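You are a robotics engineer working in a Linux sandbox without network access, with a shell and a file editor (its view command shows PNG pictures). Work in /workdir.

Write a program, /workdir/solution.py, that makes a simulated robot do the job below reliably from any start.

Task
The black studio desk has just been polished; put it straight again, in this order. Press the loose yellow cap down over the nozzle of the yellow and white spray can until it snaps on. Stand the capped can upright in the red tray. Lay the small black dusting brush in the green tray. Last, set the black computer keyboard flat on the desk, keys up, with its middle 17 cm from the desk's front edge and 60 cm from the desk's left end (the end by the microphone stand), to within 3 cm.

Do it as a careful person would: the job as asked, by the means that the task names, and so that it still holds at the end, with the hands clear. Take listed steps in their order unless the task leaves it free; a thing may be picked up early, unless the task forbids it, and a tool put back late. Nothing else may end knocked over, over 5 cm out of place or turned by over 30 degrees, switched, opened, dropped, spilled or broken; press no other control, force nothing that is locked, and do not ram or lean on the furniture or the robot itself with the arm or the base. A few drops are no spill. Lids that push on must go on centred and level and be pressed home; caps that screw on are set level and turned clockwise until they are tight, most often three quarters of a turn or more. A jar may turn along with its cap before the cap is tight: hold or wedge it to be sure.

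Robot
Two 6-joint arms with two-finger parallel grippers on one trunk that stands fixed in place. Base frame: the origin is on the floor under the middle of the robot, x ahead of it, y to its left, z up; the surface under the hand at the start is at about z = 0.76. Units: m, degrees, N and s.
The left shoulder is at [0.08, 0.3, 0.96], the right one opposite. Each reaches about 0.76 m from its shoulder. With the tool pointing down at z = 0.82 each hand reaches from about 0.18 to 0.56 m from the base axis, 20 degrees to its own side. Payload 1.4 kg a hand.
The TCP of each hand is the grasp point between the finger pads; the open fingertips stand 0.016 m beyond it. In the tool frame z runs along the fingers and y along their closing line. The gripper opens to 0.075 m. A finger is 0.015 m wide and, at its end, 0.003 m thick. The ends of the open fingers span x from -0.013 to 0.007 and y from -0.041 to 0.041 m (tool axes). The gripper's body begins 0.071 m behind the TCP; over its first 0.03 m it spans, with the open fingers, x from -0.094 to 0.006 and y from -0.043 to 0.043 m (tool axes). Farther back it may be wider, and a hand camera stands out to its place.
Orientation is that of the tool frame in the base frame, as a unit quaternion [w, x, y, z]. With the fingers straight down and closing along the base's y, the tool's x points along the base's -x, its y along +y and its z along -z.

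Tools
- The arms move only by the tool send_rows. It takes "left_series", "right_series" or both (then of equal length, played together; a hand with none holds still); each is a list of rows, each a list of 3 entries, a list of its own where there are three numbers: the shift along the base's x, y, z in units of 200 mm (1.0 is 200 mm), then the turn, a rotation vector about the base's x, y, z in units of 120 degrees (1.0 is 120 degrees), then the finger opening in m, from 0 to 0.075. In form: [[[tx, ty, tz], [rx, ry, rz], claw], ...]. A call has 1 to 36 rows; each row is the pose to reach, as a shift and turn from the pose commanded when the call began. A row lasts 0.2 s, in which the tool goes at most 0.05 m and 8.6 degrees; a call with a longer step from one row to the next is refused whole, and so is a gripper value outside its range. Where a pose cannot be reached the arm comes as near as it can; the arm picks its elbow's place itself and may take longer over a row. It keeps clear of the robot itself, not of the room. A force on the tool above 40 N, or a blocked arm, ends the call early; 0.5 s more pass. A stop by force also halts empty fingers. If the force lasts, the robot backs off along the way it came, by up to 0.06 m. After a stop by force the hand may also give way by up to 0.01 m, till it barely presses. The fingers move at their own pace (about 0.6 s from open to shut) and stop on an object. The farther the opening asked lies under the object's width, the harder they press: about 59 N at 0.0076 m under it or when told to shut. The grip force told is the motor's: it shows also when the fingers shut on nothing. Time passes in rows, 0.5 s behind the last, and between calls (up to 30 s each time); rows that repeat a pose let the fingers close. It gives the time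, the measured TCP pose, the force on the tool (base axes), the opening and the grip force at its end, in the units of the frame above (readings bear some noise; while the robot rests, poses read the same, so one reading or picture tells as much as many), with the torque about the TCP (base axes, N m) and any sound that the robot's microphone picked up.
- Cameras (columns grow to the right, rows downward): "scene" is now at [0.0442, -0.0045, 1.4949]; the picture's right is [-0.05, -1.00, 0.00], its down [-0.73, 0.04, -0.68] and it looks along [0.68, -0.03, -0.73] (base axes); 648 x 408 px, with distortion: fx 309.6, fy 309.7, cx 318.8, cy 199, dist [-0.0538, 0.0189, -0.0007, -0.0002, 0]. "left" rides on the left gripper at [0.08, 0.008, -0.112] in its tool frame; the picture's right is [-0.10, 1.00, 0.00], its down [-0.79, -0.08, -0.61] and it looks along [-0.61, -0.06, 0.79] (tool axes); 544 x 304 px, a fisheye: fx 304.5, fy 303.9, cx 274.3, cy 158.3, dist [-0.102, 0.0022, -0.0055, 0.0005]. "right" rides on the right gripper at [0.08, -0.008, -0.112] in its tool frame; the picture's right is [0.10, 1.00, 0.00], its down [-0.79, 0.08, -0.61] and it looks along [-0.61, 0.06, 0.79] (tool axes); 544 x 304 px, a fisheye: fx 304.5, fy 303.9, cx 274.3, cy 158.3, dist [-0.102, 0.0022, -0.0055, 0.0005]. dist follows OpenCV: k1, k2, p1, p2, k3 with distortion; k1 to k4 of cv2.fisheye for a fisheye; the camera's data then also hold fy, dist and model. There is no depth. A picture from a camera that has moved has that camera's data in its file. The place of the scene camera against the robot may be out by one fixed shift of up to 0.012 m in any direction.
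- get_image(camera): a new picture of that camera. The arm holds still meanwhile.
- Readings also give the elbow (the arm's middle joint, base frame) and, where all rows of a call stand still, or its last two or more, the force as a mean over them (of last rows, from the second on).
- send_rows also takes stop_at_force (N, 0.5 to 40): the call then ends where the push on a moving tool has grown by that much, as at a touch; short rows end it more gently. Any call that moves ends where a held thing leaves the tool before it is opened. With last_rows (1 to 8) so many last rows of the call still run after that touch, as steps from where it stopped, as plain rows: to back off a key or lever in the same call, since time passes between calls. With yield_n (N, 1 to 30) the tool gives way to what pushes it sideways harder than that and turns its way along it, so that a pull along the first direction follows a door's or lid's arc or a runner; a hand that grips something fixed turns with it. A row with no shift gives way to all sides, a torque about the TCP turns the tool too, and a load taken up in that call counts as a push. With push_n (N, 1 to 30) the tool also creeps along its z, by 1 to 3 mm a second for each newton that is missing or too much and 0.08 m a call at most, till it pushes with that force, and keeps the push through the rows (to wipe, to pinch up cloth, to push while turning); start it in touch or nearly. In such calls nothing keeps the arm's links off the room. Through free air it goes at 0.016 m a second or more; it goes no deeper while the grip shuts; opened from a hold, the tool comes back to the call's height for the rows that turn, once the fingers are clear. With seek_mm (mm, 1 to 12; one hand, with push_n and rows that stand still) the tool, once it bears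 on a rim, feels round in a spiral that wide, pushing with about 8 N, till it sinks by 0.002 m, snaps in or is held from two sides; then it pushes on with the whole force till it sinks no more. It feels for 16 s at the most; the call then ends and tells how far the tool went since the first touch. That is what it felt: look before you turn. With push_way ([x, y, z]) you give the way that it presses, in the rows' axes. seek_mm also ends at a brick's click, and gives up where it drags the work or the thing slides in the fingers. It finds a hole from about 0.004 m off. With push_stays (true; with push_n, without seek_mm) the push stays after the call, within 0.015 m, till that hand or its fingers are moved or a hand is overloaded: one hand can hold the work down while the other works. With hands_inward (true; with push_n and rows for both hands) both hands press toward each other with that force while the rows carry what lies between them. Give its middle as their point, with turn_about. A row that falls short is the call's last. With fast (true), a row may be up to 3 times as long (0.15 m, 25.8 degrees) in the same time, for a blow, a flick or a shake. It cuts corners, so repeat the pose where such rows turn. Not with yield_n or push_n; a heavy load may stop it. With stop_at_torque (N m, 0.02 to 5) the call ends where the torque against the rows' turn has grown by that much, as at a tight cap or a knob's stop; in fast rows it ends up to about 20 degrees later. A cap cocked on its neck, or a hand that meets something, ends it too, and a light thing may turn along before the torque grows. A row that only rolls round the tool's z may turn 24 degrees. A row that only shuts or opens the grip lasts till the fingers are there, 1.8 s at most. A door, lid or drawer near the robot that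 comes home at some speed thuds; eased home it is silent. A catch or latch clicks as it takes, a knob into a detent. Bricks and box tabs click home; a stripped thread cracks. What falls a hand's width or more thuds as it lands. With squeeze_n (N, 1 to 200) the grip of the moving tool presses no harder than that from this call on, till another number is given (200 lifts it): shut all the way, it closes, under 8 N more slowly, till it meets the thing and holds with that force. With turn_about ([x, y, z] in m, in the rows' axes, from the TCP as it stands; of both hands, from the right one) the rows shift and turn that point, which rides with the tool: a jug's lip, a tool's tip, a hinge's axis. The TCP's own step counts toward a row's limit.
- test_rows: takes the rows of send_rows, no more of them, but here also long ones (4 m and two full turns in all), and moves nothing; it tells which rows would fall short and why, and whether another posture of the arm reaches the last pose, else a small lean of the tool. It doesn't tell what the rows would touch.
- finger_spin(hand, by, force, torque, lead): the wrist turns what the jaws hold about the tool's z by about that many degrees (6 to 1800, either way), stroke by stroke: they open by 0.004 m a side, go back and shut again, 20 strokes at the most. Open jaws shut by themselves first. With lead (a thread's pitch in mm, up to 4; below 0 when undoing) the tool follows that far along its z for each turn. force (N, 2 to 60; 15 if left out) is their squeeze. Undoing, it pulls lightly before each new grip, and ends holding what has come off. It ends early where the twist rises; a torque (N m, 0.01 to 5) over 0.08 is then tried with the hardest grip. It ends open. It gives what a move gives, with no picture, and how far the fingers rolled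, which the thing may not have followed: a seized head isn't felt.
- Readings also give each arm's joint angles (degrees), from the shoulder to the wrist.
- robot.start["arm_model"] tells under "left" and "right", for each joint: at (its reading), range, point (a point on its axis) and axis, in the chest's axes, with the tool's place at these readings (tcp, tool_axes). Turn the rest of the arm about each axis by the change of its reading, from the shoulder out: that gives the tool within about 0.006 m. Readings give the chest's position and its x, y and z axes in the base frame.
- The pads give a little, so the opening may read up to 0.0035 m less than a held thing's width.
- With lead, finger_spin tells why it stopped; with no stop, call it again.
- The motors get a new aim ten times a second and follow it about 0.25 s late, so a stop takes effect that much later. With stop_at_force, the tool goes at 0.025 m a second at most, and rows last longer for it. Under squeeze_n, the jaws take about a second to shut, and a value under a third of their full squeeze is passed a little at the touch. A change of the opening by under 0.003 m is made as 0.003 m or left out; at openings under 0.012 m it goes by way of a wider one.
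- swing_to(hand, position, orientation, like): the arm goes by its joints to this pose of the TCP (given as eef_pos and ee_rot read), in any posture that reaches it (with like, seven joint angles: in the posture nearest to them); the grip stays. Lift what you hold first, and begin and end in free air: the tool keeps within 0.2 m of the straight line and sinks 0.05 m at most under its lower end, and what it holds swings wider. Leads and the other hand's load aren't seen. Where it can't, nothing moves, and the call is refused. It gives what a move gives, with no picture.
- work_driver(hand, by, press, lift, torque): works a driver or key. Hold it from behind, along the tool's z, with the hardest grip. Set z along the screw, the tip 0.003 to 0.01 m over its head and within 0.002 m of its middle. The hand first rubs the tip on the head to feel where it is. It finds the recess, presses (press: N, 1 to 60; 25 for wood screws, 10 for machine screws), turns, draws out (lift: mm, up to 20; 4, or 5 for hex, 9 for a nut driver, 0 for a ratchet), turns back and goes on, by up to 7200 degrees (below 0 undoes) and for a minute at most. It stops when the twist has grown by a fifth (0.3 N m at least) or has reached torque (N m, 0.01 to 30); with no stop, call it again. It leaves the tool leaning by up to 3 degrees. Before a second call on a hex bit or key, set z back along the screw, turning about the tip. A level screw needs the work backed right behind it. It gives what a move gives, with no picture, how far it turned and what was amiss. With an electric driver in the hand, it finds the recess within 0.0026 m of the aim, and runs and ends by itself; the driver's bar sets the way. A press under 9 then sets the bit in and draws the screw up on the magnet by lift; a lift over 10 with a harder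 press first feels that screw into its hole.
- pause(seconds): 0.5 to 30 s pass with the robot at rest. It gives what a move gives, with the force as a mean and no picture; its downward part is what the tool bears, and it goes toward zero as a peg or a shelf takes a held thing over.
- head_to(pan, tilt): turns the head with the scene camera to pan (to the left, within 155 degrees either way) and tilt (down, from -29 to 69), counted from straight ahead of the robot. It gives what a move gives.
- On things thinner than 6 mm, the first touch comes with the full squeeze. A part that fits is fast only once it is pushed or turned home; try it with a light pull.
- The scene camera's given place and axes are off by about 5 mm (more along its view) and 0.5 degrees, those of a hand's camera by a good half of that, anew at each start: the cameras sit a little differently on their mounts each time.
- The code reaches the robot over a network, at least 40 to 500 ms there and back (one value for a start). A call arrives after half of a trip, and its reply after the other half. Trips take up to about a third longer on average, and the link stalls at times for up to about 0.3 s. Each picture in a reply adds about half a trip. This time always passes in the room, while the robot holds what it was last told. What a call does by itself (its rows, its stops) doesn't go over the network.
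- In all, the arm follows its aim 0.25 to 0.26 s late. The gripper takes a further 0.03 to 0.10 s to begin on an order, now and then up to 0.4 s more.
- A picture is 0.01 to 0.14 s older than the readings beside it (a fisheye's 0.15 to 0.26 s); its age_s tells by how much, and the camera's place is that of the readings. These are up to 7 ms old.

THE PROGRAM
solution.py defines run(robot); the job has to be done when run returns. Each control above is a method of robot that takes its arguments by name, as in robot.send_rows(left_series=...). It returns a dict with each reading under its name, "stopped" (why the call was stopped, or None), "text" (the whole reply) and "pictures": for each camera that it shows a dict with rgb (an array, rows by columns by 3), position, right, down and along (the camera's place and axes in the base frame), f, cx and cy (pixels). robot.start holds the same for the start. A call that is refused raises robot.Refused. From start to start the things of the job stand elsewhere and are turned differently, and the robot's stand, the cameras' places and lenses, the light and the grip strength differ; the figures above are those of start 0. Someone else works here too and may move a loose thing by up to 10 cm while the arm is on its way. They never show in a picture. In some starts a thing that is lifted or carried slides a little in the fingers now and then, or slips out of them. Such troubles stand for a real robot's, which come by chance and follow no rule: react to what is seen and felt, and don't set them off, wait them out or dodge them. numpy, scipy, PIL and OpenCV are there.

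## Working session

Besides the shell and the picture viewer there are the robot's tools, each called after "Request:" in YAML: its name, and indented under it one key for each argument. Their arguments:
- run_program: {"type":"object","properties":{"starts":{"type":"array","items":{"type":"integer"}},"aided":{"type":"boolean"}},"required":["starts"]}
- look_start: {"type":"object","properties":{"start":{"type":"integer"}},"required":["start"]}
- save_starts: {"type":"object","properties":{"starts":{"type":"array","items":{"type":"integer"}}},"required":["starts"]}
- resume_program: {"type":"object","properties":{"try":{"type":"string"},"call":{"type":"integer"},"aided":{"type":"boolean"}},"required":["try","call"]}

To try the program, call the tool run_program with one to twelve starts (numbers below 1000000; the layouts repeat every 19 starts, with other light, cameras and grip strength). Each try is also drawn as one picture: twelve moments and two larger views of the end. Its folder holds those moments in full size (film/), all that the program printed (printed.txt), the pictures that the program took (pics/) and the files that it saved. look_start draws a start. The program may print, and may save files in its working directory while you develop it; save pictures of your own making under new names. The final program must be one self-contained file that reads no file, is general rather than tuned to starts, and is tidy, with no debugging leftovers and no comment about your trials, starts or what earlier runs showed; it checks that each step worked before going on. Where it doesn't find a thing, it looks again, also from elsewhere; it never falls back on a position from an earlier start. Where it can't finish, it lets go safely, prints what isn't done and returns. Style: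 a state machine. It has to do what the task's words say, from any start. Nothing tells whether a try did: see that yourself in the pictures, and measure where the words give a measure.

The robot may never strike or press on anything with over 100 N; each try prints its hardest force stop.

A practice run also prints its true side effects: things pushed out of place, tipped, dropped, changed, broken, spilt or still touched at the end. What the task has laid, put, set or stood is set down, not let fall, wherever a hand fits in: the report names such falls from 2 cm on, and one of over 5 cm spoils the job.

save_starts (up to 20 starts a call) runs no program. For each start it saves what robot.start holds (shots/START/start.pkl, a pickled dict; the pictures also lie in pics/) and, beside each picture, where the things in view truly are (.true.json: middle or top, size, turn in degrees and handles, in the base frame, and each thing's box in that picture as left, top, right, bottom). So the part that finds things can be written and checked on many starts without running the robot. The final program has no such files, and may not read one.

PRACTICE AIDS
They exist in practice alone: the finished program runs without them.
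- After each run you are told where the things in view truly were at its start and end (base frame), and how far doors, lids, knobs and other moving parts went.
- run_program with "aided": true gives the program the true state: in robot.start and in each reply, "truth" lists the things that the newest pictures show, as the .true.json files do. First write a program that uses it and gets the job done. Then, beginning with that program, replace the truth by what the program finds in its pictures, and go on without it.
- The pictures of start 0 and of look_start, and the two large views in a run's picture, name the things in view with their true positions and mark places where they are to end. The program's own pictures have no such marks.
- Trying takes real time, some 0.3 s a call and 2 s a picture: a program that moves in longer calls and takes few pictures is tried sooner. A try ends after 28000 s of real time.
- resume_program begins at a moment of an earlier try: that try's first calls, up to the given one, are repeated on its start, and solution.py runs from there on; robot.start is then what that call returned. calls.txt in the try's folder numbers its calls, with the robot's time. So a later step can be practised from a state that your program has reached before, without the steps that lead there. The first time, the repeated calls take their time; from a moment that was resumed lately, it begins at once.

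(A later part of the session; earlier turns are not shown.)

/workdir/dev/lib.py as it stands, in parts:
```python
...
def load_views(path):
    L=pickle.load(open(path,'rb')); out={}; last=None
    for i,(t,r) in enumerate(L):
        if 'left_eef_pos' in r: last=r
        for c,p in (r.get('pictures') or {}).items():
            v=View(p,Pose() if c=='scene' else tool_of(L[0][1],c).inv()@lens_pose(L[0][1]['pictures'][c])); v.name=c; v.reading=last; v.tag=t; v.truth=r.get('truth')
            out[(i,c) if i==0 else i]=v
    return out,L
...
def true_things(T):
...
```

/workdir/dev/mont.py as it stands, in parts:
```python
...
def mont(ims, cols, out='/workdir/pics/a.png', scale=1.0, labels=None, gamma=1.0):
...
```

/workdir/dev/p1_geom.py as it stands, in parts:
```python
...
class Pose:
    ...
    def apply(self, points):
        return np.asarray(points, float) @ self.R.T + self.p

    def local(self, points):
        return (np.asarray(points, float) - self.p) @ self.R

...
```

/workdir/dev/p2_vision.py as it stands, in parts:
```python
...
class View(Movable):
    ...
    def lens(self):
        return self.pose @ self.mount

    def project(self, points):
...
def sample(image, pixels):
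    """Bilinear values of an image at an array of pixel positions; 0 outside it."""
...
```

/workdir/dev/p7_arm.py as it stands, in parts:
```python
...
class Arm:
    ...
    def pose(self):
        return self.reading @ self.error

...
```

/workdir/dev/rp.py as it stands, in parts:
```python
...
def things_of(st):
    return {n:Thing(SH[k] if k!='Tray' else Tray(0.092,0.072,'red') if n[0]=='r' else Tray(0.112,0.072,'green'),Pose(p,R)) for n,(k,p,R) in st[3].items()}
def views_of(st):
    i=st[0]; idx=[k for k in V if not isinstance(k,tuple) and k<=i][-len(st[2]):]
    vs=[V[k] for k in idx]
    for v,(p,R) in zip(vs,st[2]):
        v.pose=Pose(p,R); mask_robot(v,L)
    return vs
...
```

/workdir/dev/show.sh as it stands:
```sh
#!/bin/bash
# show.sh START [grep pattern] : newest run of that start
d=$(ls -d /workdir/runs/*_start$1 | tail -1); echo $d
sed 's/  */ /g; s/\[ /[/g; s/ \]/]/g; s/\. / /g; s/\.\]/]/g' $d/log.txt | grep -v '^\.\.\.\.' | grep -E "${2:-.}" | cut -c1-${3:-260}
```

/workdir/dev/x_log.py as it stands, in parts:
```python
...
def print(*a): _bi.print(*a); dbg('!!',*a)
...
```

```bash
cd /workdir/dev && ./show.sh 0 . 200 | head -105
```

```text
/workdir/runs/011_start0
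 1 r [360 -299 957] miss [0.4 -0.9 2.8 0 -0.5 -0.2] w75.1
 2 l [359 300 957] miss [0.9 0.6 2.8 0 -0.2 0] w75.1
== survey 3 t 3.2
 4 r [318 -452 1005] miss [1.5 1.9 -4.6 0.3 0.3 0.4] w75.1
 6 l [58 559 1003] miss [2 1.1 -3.3 -0.2 -0.3 -0] w75.1
 13 r [305 -168 1017] miss [2.2 -0.4 2.9 -0.3 -0.5 -0.5] w75.1
 L 15 err [-0.3 -4.3 0.3 -2.4 -0.3 2.3] can [551 -26 760] 1.0/1.0 cap [404 -3 760] 1.0/1.0 red [535 -133 760] 0.9/1.0 gre [484 -253 760] 0.9/1.0 bru [414 -147 760] 1.0/0.6 
 S {'desk': (304, 896, 0), 'keyboard': (420, 453, -1), 'can': (551, -26, 176), 'cap': (404, -3, 174), 'red tray': (535, -133, -90), 'green tray': (484, -253, 0), 'brush': (414, -147, 31)} off [0.0533 
== take_cap 16 t 19.7
 17 r [374 -28 842] miss [-0.7 -2 -2.9 -0.2 0.3 0.2] w75.1
 L 19 err [0.5 -5.4 -0.3 -1.7 0.1 2.4] can [551 -25 760] 1.0/1.0 cap [404 -2 760] 0.0/1.0 red [533 -133 760] 1.0/1.0 bru? [415 -146 760] 0.0/0.7 
 20 r [389 -17 813] miss [1 2 0.1 0.3 -0.2 0.4] w75.1
 L 22 err [0.1 -4.8 -0.1 -1.7 0.1 2.4] can [551 -25 760] 1.0/0.9 cap [405 -2 760] 0.0/1.0 red [533 -133 760] 0.9/1.0 
 23 r [404 -2 789] miss [0.6 0.4 1.1 0 0.1 0.1] w75.1
 L 25 err [0.4 -4.7 -0.5 -1.8 0.3 2.1] can [550 -25 760] 1.0/0.9 cap [405 -2 760] 0.0/0.9 red [536 -132 760] 1.0/1.0 
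 27 r [404 -2 829] miss [0.2 0.1 5.7 0.1 -0.2 -0] w52.7
 L 29 err [1.8 -5.1 -0.1 -1.8 0.2 2.1] can [551 -25 760] 1.0/1.0 cap [402 -3 800] 0.0/1.0 tilt 0.6 red [534 -132 760] 0.0/1.0 bru? [417 -144 760] 0.0/0.8 inhand [19 1.2 21.2]
== bring_cap 30 t 33.2
 31 r [499 -56 1001] miss [1 1.5 -3.9 -0.2 0.4 -0.4] w52.7
 L 33 err [-1 -4.4 0.8 -1.9 0.8 2.2] can [551 -25 760] 1.0/1.0 cap [499 -54 974] 1.0/1.0 tilt 1.6 red [534 -132 760] 0.9/0.0 gre [483 -252 760] 1.0/0.0 bru [415 -147 760] 1.0/0.0 inhand [19.7 1.1 20.9
 34 r [554 -25 1000] miss [-1.1 -0.8 -2 -0.1 0.1 -0.1] w52.7
 L 36 err [-1.2 -4 0.6 -1.9 0.2 2.3] can [550 -25 760] 1.0/0.0 cap [552 -24 971] 1.0/1.0 tilt 0.9 red [535 -135 760] 0.9/0.0 gre [482 -253 760] 1.0/0.0 bru [414 -147 760] 1.0/0.0 inhand [19.8 1.2 20.9
 37 r [550 -25 962] miss [2.6 -0.2 7.6 0.4 -0.7 -0.2] w55.9
 38 r [552 -27 969] miss [0.5 1.5 -0.1 0.3 -0.1 0.3] w55.9
== seat_cap 39 t 41.8
 L 40 err [0.4 -4.3 1.2 -1.9 0.8 2.2] can [551 -25 760] 1.0/1.0 cap [549 -28 939] 1.0/1.0 tilt 0.9 red [535 -135 760] 0.9/0.0 gre [483 -253 760] 1.0/0.0 bru [414 -146 760] 1.0/0.0 inhand [19.8 1.3 20.
 41 r [553 -24 966] miss [-0.5 -0.3 -3.6 -0.4 0 -0.2] w55.9
 42 r [553 -24 962] miss [0.3 -0.3 0.5 0.1 -0 -0] w55.9
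 43 r [552 -27 953] miss [0.7 2.2 -0.4 0.1 -0.5 0.2] F [-0 -0 -2] w55.9
 L 45 err [-0.2 -4.2 1.2 -1.9 0.7 2.2] can [551 -26 760] 1.0/1.0 cap [550 -26 926] 0.9/1.0 tilt 0.5 red [535 -135 760] 0.9/0.0 gre [482 -253 760] 0.9/0.0 bru [414 -146 760] 1.0/0.0 inhand [19.5 1.2 20
== press_cap 46 t 45.6
 46 r [552 -27 953] miss [0.7 0.2 0.5 -0.1 -0.3 0.1] F [-0 -0 -4] w55.9
 47 r [551 -26 952] miss [1.8 -0.4 1.3 -0.1 -0.4 0] F [-0 -0 -6] w55.9
 48 r [551 -26 952] miss [2.1 -0.3 2 0.1 -0.6 0.1] F [-0 -0 -8] w55.9
 49 r [551 -27 951] miss [2.2 0.8 2.7 0.1 -0.7 0.1] F [-0 -0 -10] w55.9
 50 r [550 -28 949] miss [2.8 1.2 4.3 0.2 -0.7 -0] F [-0 -0 -12] w55.9
 51 r [550 -28 949] miss [2.9 1.3 4.5 0.5 -1.2 0.1] F [-0 -0 -14] w55.9
 ** 52 ['heard: snap']
 52 r [549 -28 947] miss [3.3 1.2 6.4 0.5 -1.3 -0.1] F [-0 -0 -16] w55.9
 53 r [550 -25 949] miss [-0.9 -2.6 -2.2 -0.5 0.1 -0.3] F [-0 -0 -9.6] w55.9
 54 r [552 -26 951] miss [-2.5 -1.3 -3.6 -0.6 0.5 0] F [-0 -0 -4.8] w55.9
 55 r [552 -27 952] miss [-2.9 -1.2 -5 -0.8 0.9 0.1] w55.9
 L 57 err [-0.1 -4.2 0.9 -2 0.8 2.2] can [551 -26 760] 1.0/1.0 cap [549 -27 925] 0.6/1.0 tilt 1.2 red [535 -135 760] 0.9/0.0 gre [483 -253 760] 1.0/0.0 bru [414 -146 760] 1.0/0.0 inhand [19.8 1.3 18.7
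== lift_can 58 t 56.3
 58 r [557 -22 975] miss [-4.9 -4.5 -8.2 -0.7 1.5 0.1] F [0 0 3] w55.9
 59 r [554 -25 973] miss [-2.3 -1.2 -6.5 -0.6 1.1 0.1] F [0 0 3] w55.9
 60 r [552 -28 970] miss [0.1 1 -3.9 -0.2 0.1 0] F [0 0 3] w55.9
 61 r [553 -27 971] miss [-0.6 0.3 -4.4 -0.1 0.5 0.1] F [0 0 3] w55.9
 62 r [553 -25 968] miss [-0.6 -1.2 -1.5 -0.2 0.4 -0.1] F [0 0 3] w55.9
 L 64 err [-0.1 -4.2 0.9 -2 0.8 2.2] can [551 -25 781] 1.0/1.0 tilt 0.8 red [535 -134 760] 0.8/0.0 gre [484 -252 760] 1.0/0.0 bru [415 -146 760] 1.0/0.0 inhand [122.2 0.5 136]
 65 r [551 -28 983] miss [1.4 1.7 4.8 0.4 -0.6 0.1] F [0 0 3] w55.9
== stand_can 66 t 64.1
 67 r [538 -137 988] miss [-0.7 1.9 -0 -0 0.1 0.3] F [0 0 3] w55.9
 L 69 err [-0.1 -4.2 0.9 -2 0.8 2.2] can [535 -136 803] 1.0/1.0 tilt 0.7 red [536 -134 760] 0.9/0.0 gre [485 -252 760] 0.9/0.0 bru [416 -147 760] 1.0/0.0 inhand [121.4 0.5 136.3]
 70 r [537 -135 984] miss [1.3 0.4 -6.4 -0.3 0.2 -0.2] F [0 0 3] w55.9
 71 r [539 -134 974] miss [-1.1 -1 3.1 0.2 -0.2 -0] F [0 0 3] w55.9
 72 r [539 -135 976] miss [-1.4 -0.1 1.2 -0.1 -0 -0.1] F [0 0 3] w55.9
 73 r [538 -134 979] miss [-0.2 -1 -1.6 -0.1 0.3 -0.1] F [0 0 3] w55.9
 74 r [539 -135 979] miss [-0.5 0.1 -1.6 -0 0.2 -0.1] F [0 0 3] w55.9
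 L 76 err [-0.1 -4.2 0.9 -2 0.8 2.2] can [536 -134 794] 1.0/1.0 tilt 0.4 red [537 -135 760] 0.8/0.0 gre [486 -252 760] 0.9/0.0 bru [417 -147 760] 1.0/0.0 inhand [121.5 0.6 136.3]
 77 r [540 -133 954] miss [-1.2 -1.9 2.1 0 -0.5 0.2] F [0 0 3] w55.9
 78 r [539 -134 954] miss [-0.5 -1.5 2.3 0 0.1 0.1] F [0 0 3] w55.9
 79 r [537 -135 954] miss [1.6 0.2 2.6 0.1 -0 -0] F [0 0 3] w55.9
 80 r [537 -136 954] miss [1.5 0.8 3 -0.1 -0.2 -0.1] F [0 0 3] w55.9
 81 r [536 -136 954] miss [2.6 0.7 2.7 0.3 -0.5 -0.1] F [0 0 3] w55.9
 L 83 err [-0.1 -4.2 0.9 -2 0.8 2.2] can [532 -137 769] 1.0/1.0 tilt 0.3 red [537 -135 760] 0.8/0.0 gre [486 -252 760] 0.9/0.0 bru [417 -147 760] 1.0/0.0 inhand [121.1 0.6 136.4]
 84 r [540 -134 954] miss [-1.2 -0.6 -6.3 -0.1 0.5 0.1] F [0 0 3] w55.9
 85 r [541 -134 952] miss [-1.9 -0.9 -8.3 -0.7 0.8 0] F [-0 -0 -3] w55.9
 86 r [541 -134 953] miss [-0.3 -0.5 -1.1 -0.1 0.2 -0] w55.9
 88 r [505 -158 992] miss [3.6 -0.4 4.5 0.4 -1.3 0.3] w75.1
== survey 89 t 83.8
 90 r [318 -449 1001] miss [1.4 -0.4 -1.1 -0.5 -0.2 -0.1] w75.1
 S {'desk': (303, 894, 0), 'keyboard': (419, 452, -1), 'can': (543, -136, 159), 'red tray': (534, -134, -87), 'green tray': (483, -251, 0), 'brush': (414, -146, 30)} off [0.0534 -0.158] spare -0.0004 
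== take_brush 95 t 92.1
 97 r [378 -168 827] miss [-0.5 0.1 2.9 0.1 0.1 0.4] w55.1
 L 99 err [-1.6 -3.9 -0.4 -1.6 -0.3 2.5] can [541 -135 760] 1.0/1.0 red [535 -133 760] 1.0/1.0 gre [484 -252 760] 0.0/1.0 bru? [414 -149 760] 0.0/0.6 
!! take_brush: the brush is not where it should be
== back_off 100 t 99.7
== survey 100 t 99.7
 101 r [318 -450 1003] miss [2.2 0.5 -3.2 -0.1 0.1 -0.1] w55.1
 S {'desk': (303, 895, 0), 'keyboard': (419, 453, -1), 'can': (541, -135, 159), 'red tray': (530, -133, -88), 'green tray': (481, -251, -1), 'brush': (413, -146, 30)} off [0.0535 -0.1576] spare -0.002
== take_brush 106 t 108.6
 108 r [373 -170 826] miss [2.9 3.3 4.6 0.3 -0.8 -0.1] w55.1
 L 110 err [-1.4 -3.4 -0.8 -1.9 -0.4 2.7] can [540 -135 760] 1.0/1.0 red [529 -132 760] 1.0/0.8 gre [484 -252 760] 0.0/1.0 bru? [414 -148 760] 0.0/0.7 
!! take_brush: the brush is not where it should be
== back_off 111 t 115.6
== survey 111 t 115.6
 112 r [322 -447 1002] miss [-2.2 -2.8 -2.1 0.5 0.6 0.1] w55.1
 S {'desk': (303, 895, 0), 'keyboard': (419, 453, -1), 'can': (540, -135, 159), 'red tray': (529, -133, -88), 'green tray': (480, -250, 0), 'brush': (412, -145, 31)} off [0.0535 -0.1579] spare -0.0021
== take_brush 117 t 124.1
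 119 r [371 -174 822] miss [-1.5 3.9 0.1 0.2 0.1 0.3] w55.1
 L 121 err [-1.4 -3.5 -1.6 -1.7 -0.1 2.5] can [538 -135 760] 1.0/1.0 red [529 -132 760] 1.0/0.8 gre [484 -252 760] 0.0/1.0 
!! take_brush: the brush is not where it should be
== back_off 122 t 131.7
== survey 122 t 131.7
 123 r [320 -448 1003] miss [-0.4 -1.5 -3.4 -0.1 0.2 -0.2] w55.1
 S {'desk': (302, 895, 0), 'keyboard': (418, 453, -1), 'can': (538, -135, 159), 'red tray': (528, -133, -88), 'green tray': (479, -250, -1), 'brush': (411, -145, 30)} off [0.0535 -0.1581] spare -0.001
== take_brush 128 t 141.9
 130 r [366 -171 821] miss [2.4 1.2 0.9 0.1 -0 -0.1] w55.1
 L 132 err [-1.3 -2.6 -1.8 -1.8 -0.1 2.3] can [536 -135 760] 1.0/1.0 red [529 -132 760] 1.0/0.9 gre [483 -252 760] 0.0/1.0 
!! take_brush: the brush is not where it should be
== back_off 133 t 149.2
== survey 133 t 149.2
 134 r [321 -450 1000] miss [-1.1 0.5 -0.1 -0.2 0.3 -0] w55.1
```

```bash
cd /workdir/dev && python rp.py 011 64 99 121h 83s
```

```text
Traceback (most recent call last):
  File "/workdir/dev/rp.py", line 21, in <module>
    th=[t for n,t in T.items() if v.name=='scene' or t.shape.for_hand_camera]
                                                     ^^^^^^^^^^^^^^^^^^^^^^^
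AttributeError: 'Desk' object has no attribute 'for_hand_camera'
```

View /workdir/pics/a.png

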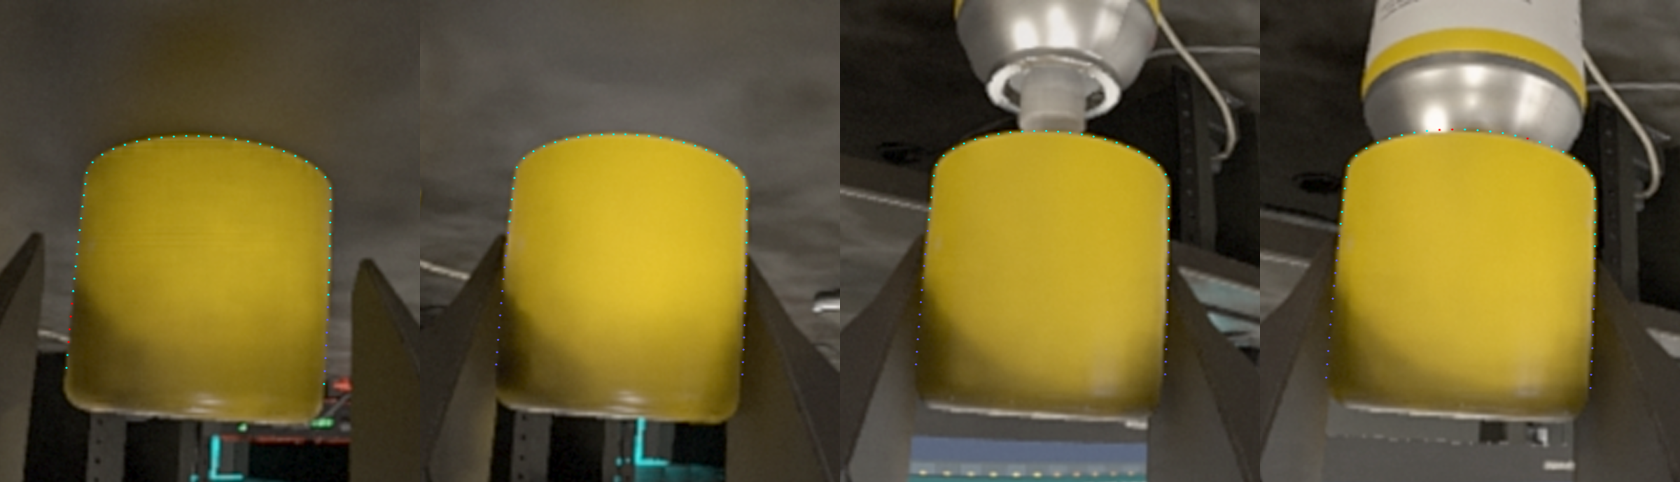

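```bash
cd /workdir/dev && sed -i "s/th=\[t for n,t in T.items() if v.name=='scene' or t.shape.for_hand_camera\]/th=[t for n,t in T.items() if n not in ('desk','keyboard')]/" rp.py && rm /workdir/pics/a.png && python rp.py 011 64 99 121h 83s
```

```text
(no output)
```

View /workdir/pics/a.png

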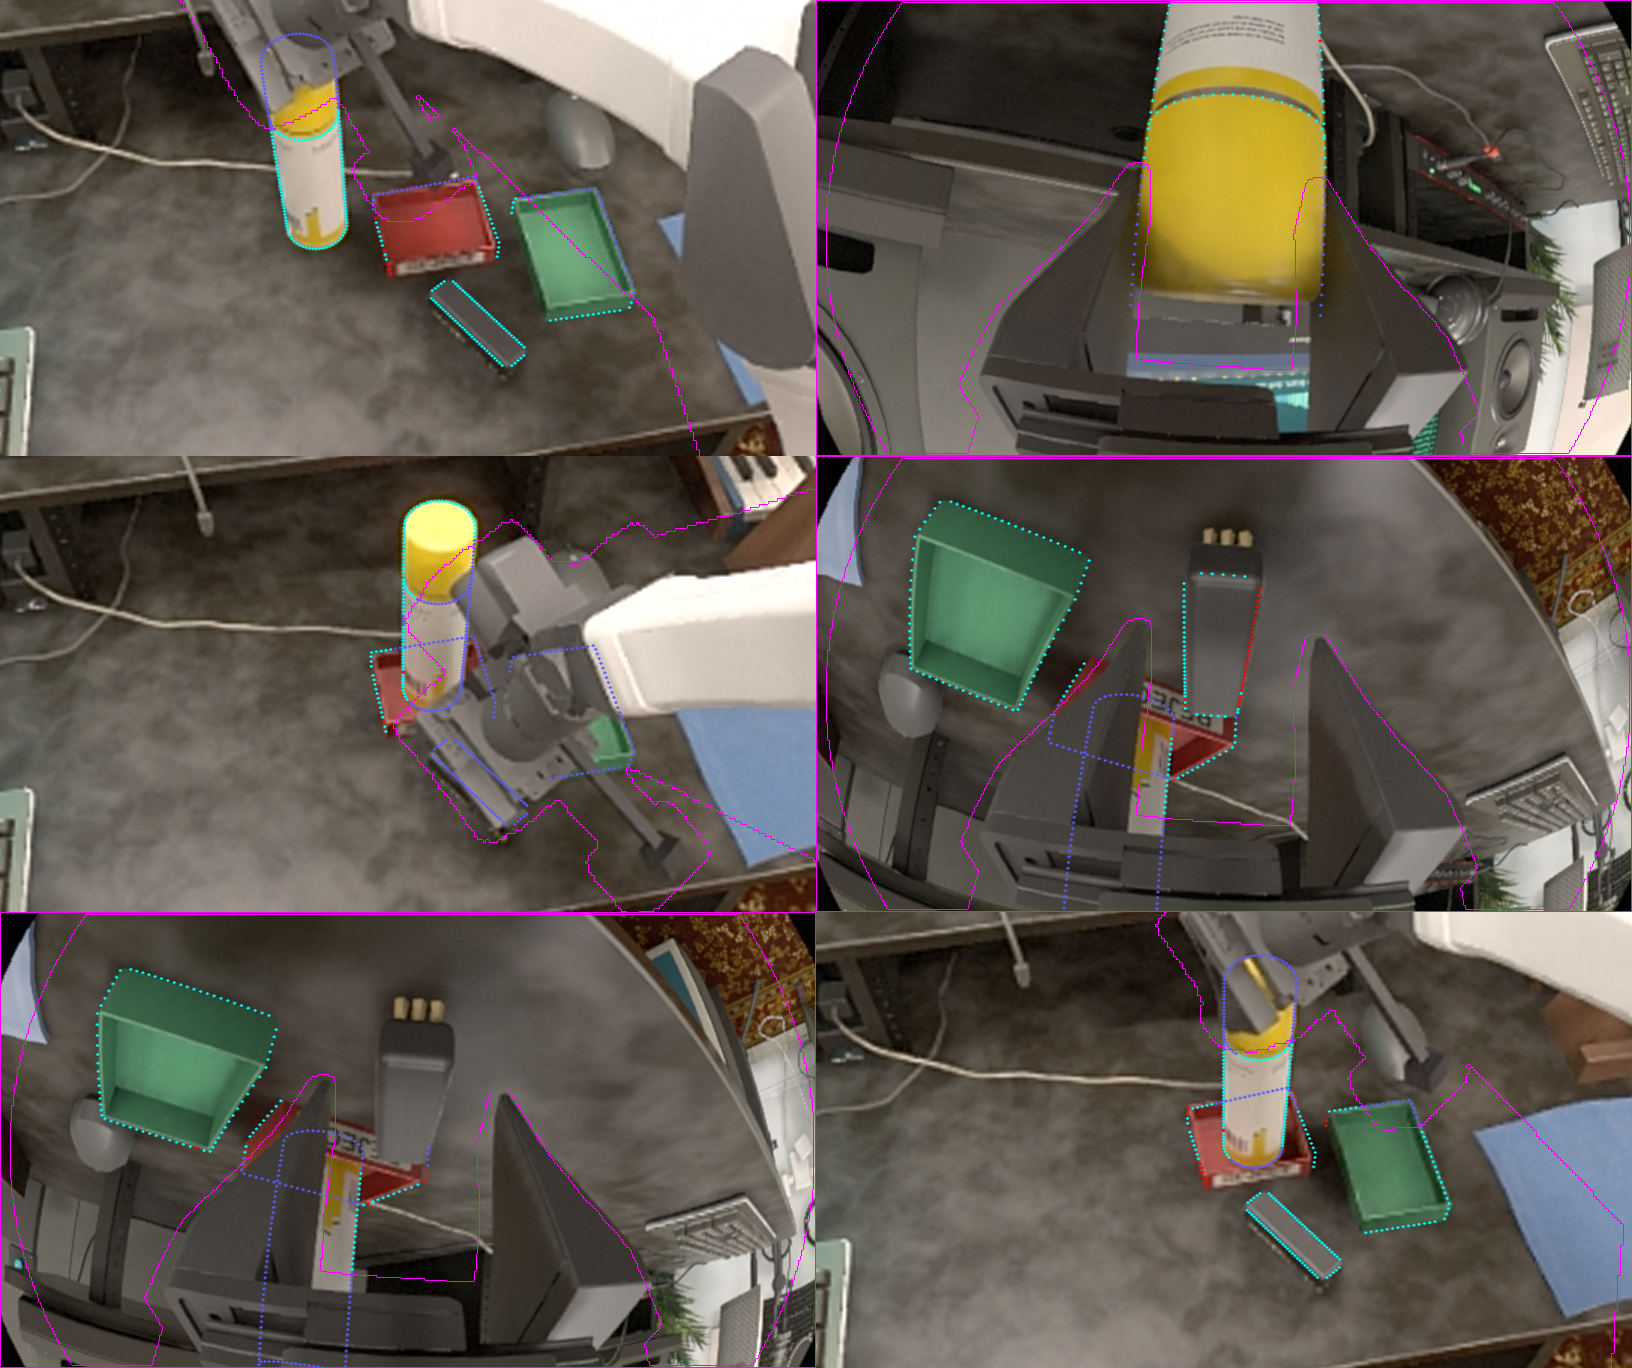

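```bash
cd /workdir/dev && cat > t33.py <<'EOF'
from rp import *
ims=[]
for i in (15,19,99,121):
    st=[s for s in S if s[0]==i][0]; T=things_of(st); v=views_of(st)[1]
    c=v.project(T['brush'].pose.apply([0,0,.017])); 
    x0,y0=int(max(c[0]-70,0)),int(max(c[1]-80,0))
    im=cv2.resize((255*(v.rgb[y0:y0+150,x0:x0+140]/255)**.7).astype(np.uint8),None,fx=3,fy=3,interpolation=cv2.INTER_CUBIC)
    ims.append(im)
for s in (1,2,3,4,5,6,7,10):
    Vs,Ls=load_views(glob.glob(f'/workdir/runs/007_start{s}/log.pkl')[0])
    v=Vs[8]; T=true_things(Ls[0][1]['truth']+(v.truth or []))
    c=v.project(T['brush'].apply([0,0,.017])); x0,y0=int(max(c[0]-70,0)),int(max(c[1]-75,0))
    ims.append(cv2.resize((255*(v.rgb[y0:y0+150,x0:x0+140]/255)**.7).astype(np.uint8),None,fx=3,fy=3,interpolation=cv2.INTER_CUBIC))
mont(ims,4)
EOF
python t33.py 011
```

```text
(no output)
```

View /workdir/pics/a.png

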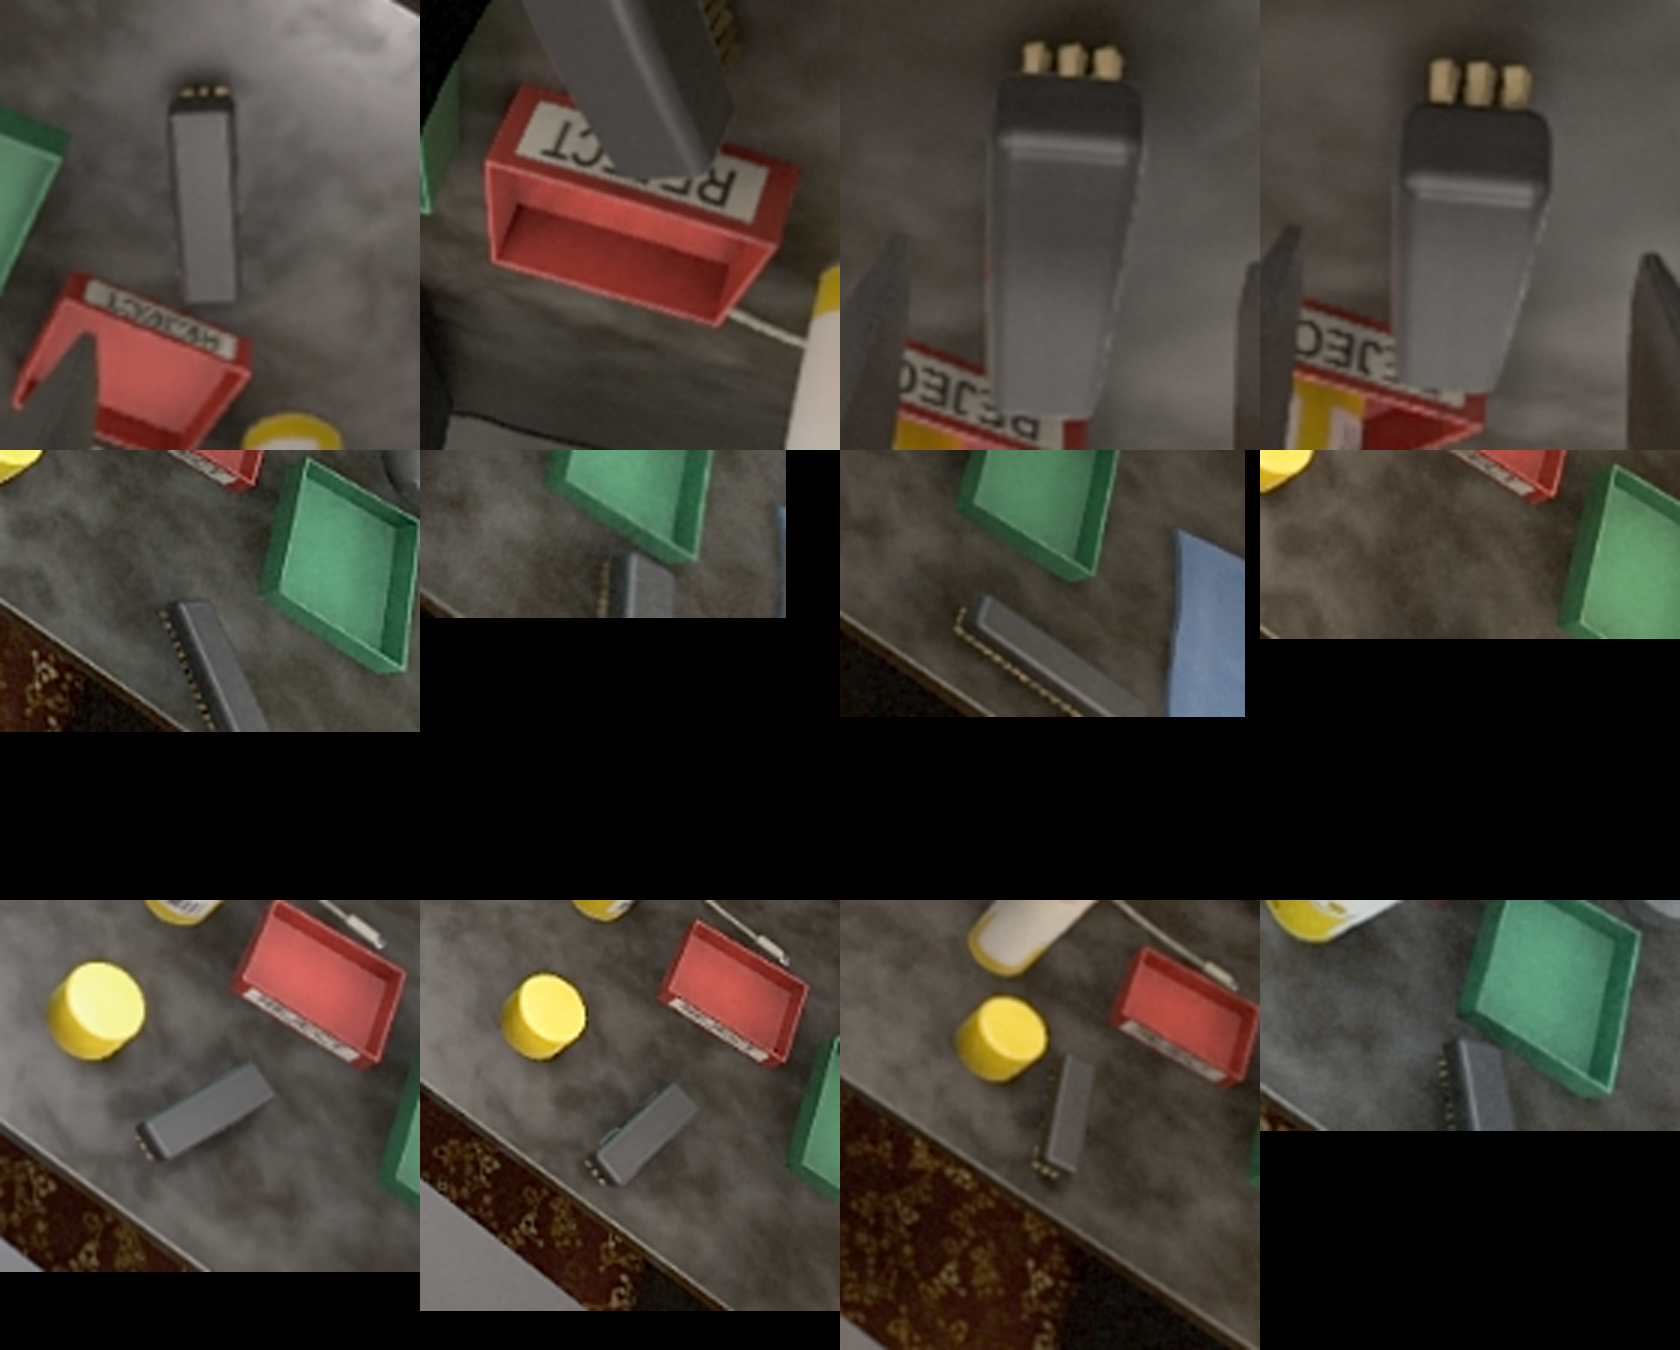

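```bash
cd /workdir/dev && cat > t34.py <<'EOF'
from rp import *
ims=[]
for i in (99,110,121,132):
    st=[s for s in S if s[0]==i][0]; T=things_of(st); v=views_of(st)[1]
    B=T['brush'].pose; eye=B.local(v.lens.p); print(i,B.p,B.yaw,eye)
    # rectified view of the plane x=-0.047 (end plane), y across, z up
    y,z=np.meshgrid(np.arange(-0.02,0.02,0.0001),np.arange(0.042,-0.008,-0.0001))
    P=B.apply(np.stack([np.full_like(y,-0.047),y,z],-1)); im=sample(v.rgb,v.project(P))
    tan=im[...,0]-im[...,2]
    print('  tan rows',[(round(z[k,0]*1000),int(tan[k,100:300].mean()),int(im[k,100:300].mean())) for k in range(0,500,20)])
    print('  tan cols',tan[360:400].mean(0)[::10].astype(int))
    im=(255*(im/255)**.7).astype(np.uint8).copy()
    for k in range(20,500,100): im[k,:]=(0,255,255)
    for k in range(0,400,100): im[:,k]=(0,255,255)
    ims.append(im)
mont(ims,4)
EOF
python t34.py 011
```

```text
99 [ 0.4144 -0.1494  0.76  ] 30.900762291665487 [-0.1538 -0.0013  0.1434]
  tan rows [(42, 5, 38), (40, 5, 40), (38, 5, 51), (36, 5, 57), (34, 6, 69), (32, 6, 42), (30, 4, 22), (28, 4, 19), (26, 4, 18), (24, 4, 17), (22, 3, 18), (20, 4, 18), (18, 5, 16), (16, 17, 29), (14, 34, 56), (12, 38, 57), (10, 39, 60), (8, 32, 52), (6, 17, 21), (4, 9, 12), (2, 8, 14), (0, 9, 15), (-2, 9, 16), (-4, 9, 18), (-6, 9, 19)]
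  tan cols [ 9 10 10 10 10  9 10  9  9  9  9  9 10 11 12 11  8  8  9 10 12 13 11  9  7  9 12 13 14 11  8  8  8  8  7  7  7  7  7  7]
110 [ 0.4137 -0.1479  0.76  ] 29.718634334676857 [-0.1583 -0.008   0.144 ]
  tan rows [(42, 5, 38), (40, 5, 40), (38, 5, 52), (36, 5, 61), (34, 7, 71), (32, 6, 43), (30, 4, 23), (28, 4, 20), (26, 4, 19), (24, 4, 19), (22, 3, 18), (20, 3, 19), (18, 4, 18), (16, 16, 26), (14, 33, 56), (12, 38, 61), (10, 40, 64), (8, 36, 61), (6, 19, 27), (4, 9, 14), (2, 9, 16), (0, 9, 17), (-2, 9, 18), (-4, 9, 19), (-6, 9, 22)]
  tan cols [11 10 10  9  9  9  9  8  8  9 10 12 13 12  9  8  9 12 13 13 11  8  9 11 13 15 15 11  8  7  8  8  7  8  7  7  7  7  8  7]
121 [ 0.412  -0.1457  0.76  ] 30.31597735787693 [-0.1745 -0.0104  0.1191]
  tan rows [(42, 5, 52), (40, 6, 50), (38, 5, 47), (36, 5, 64), (34, 6, 67), (32, 6, 49), (30, 4, 24), (28, 4, 21), (26, 4, 20), (24, 4, 20), (22, 4, 20), (20, 4, 20), (18, 4, 19), (16, 9, 17), (14, 24, 45), (12, 30, 52), (10, 32, 53), (8, 34, 57), (6, 30, 54), (4, 13, 22), (2, 8, 21), (0, 8, 22), (-2, 8, 23), (-4, 8, 25), (-6, 9, 28)]
  tan cols [10  9  9 10 10 10 10 11 16 22 23 18 12  9 13 20 25 25 19 11  9 14 22 26 25 18 11  7  7  7  6  7  7  8  8  7  8  7  7  8]
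132 [ 0.4105 -0.1455  0.76  ] 30.127402876024703 [-0.1764 -0.0064  0.1173]
  tan rows [(42, 6, 52), (40, 5, 50), (38, 6, 48), (36, 5, 60), (34, 6, 59), (32, 5, 41), (30, 4, 22), (28, 4, 20), (26, 4, 20), (24, 4, 20), (22, 4, 20), (20, 4, 20), (18, 4, 20), (16, 9, 19), (14, 21, 40), (12, 26, 46), (10, 27, 47), (8, 29, 49), (6, 23, 44), (4, 10, 21), (2, 8, 21), (0, 8, 23), (-2, 8, 24), (-4, 8, 27), (-6, 9, 28)]
  tan cols [10 10 10 10 10 10 10 14 19 22 19 13  8  9 15 19 20 15 10  8 10 17 20 21 16 10  7  6  7  7  6  8  7  8  8  7  8  8  8  7]
```

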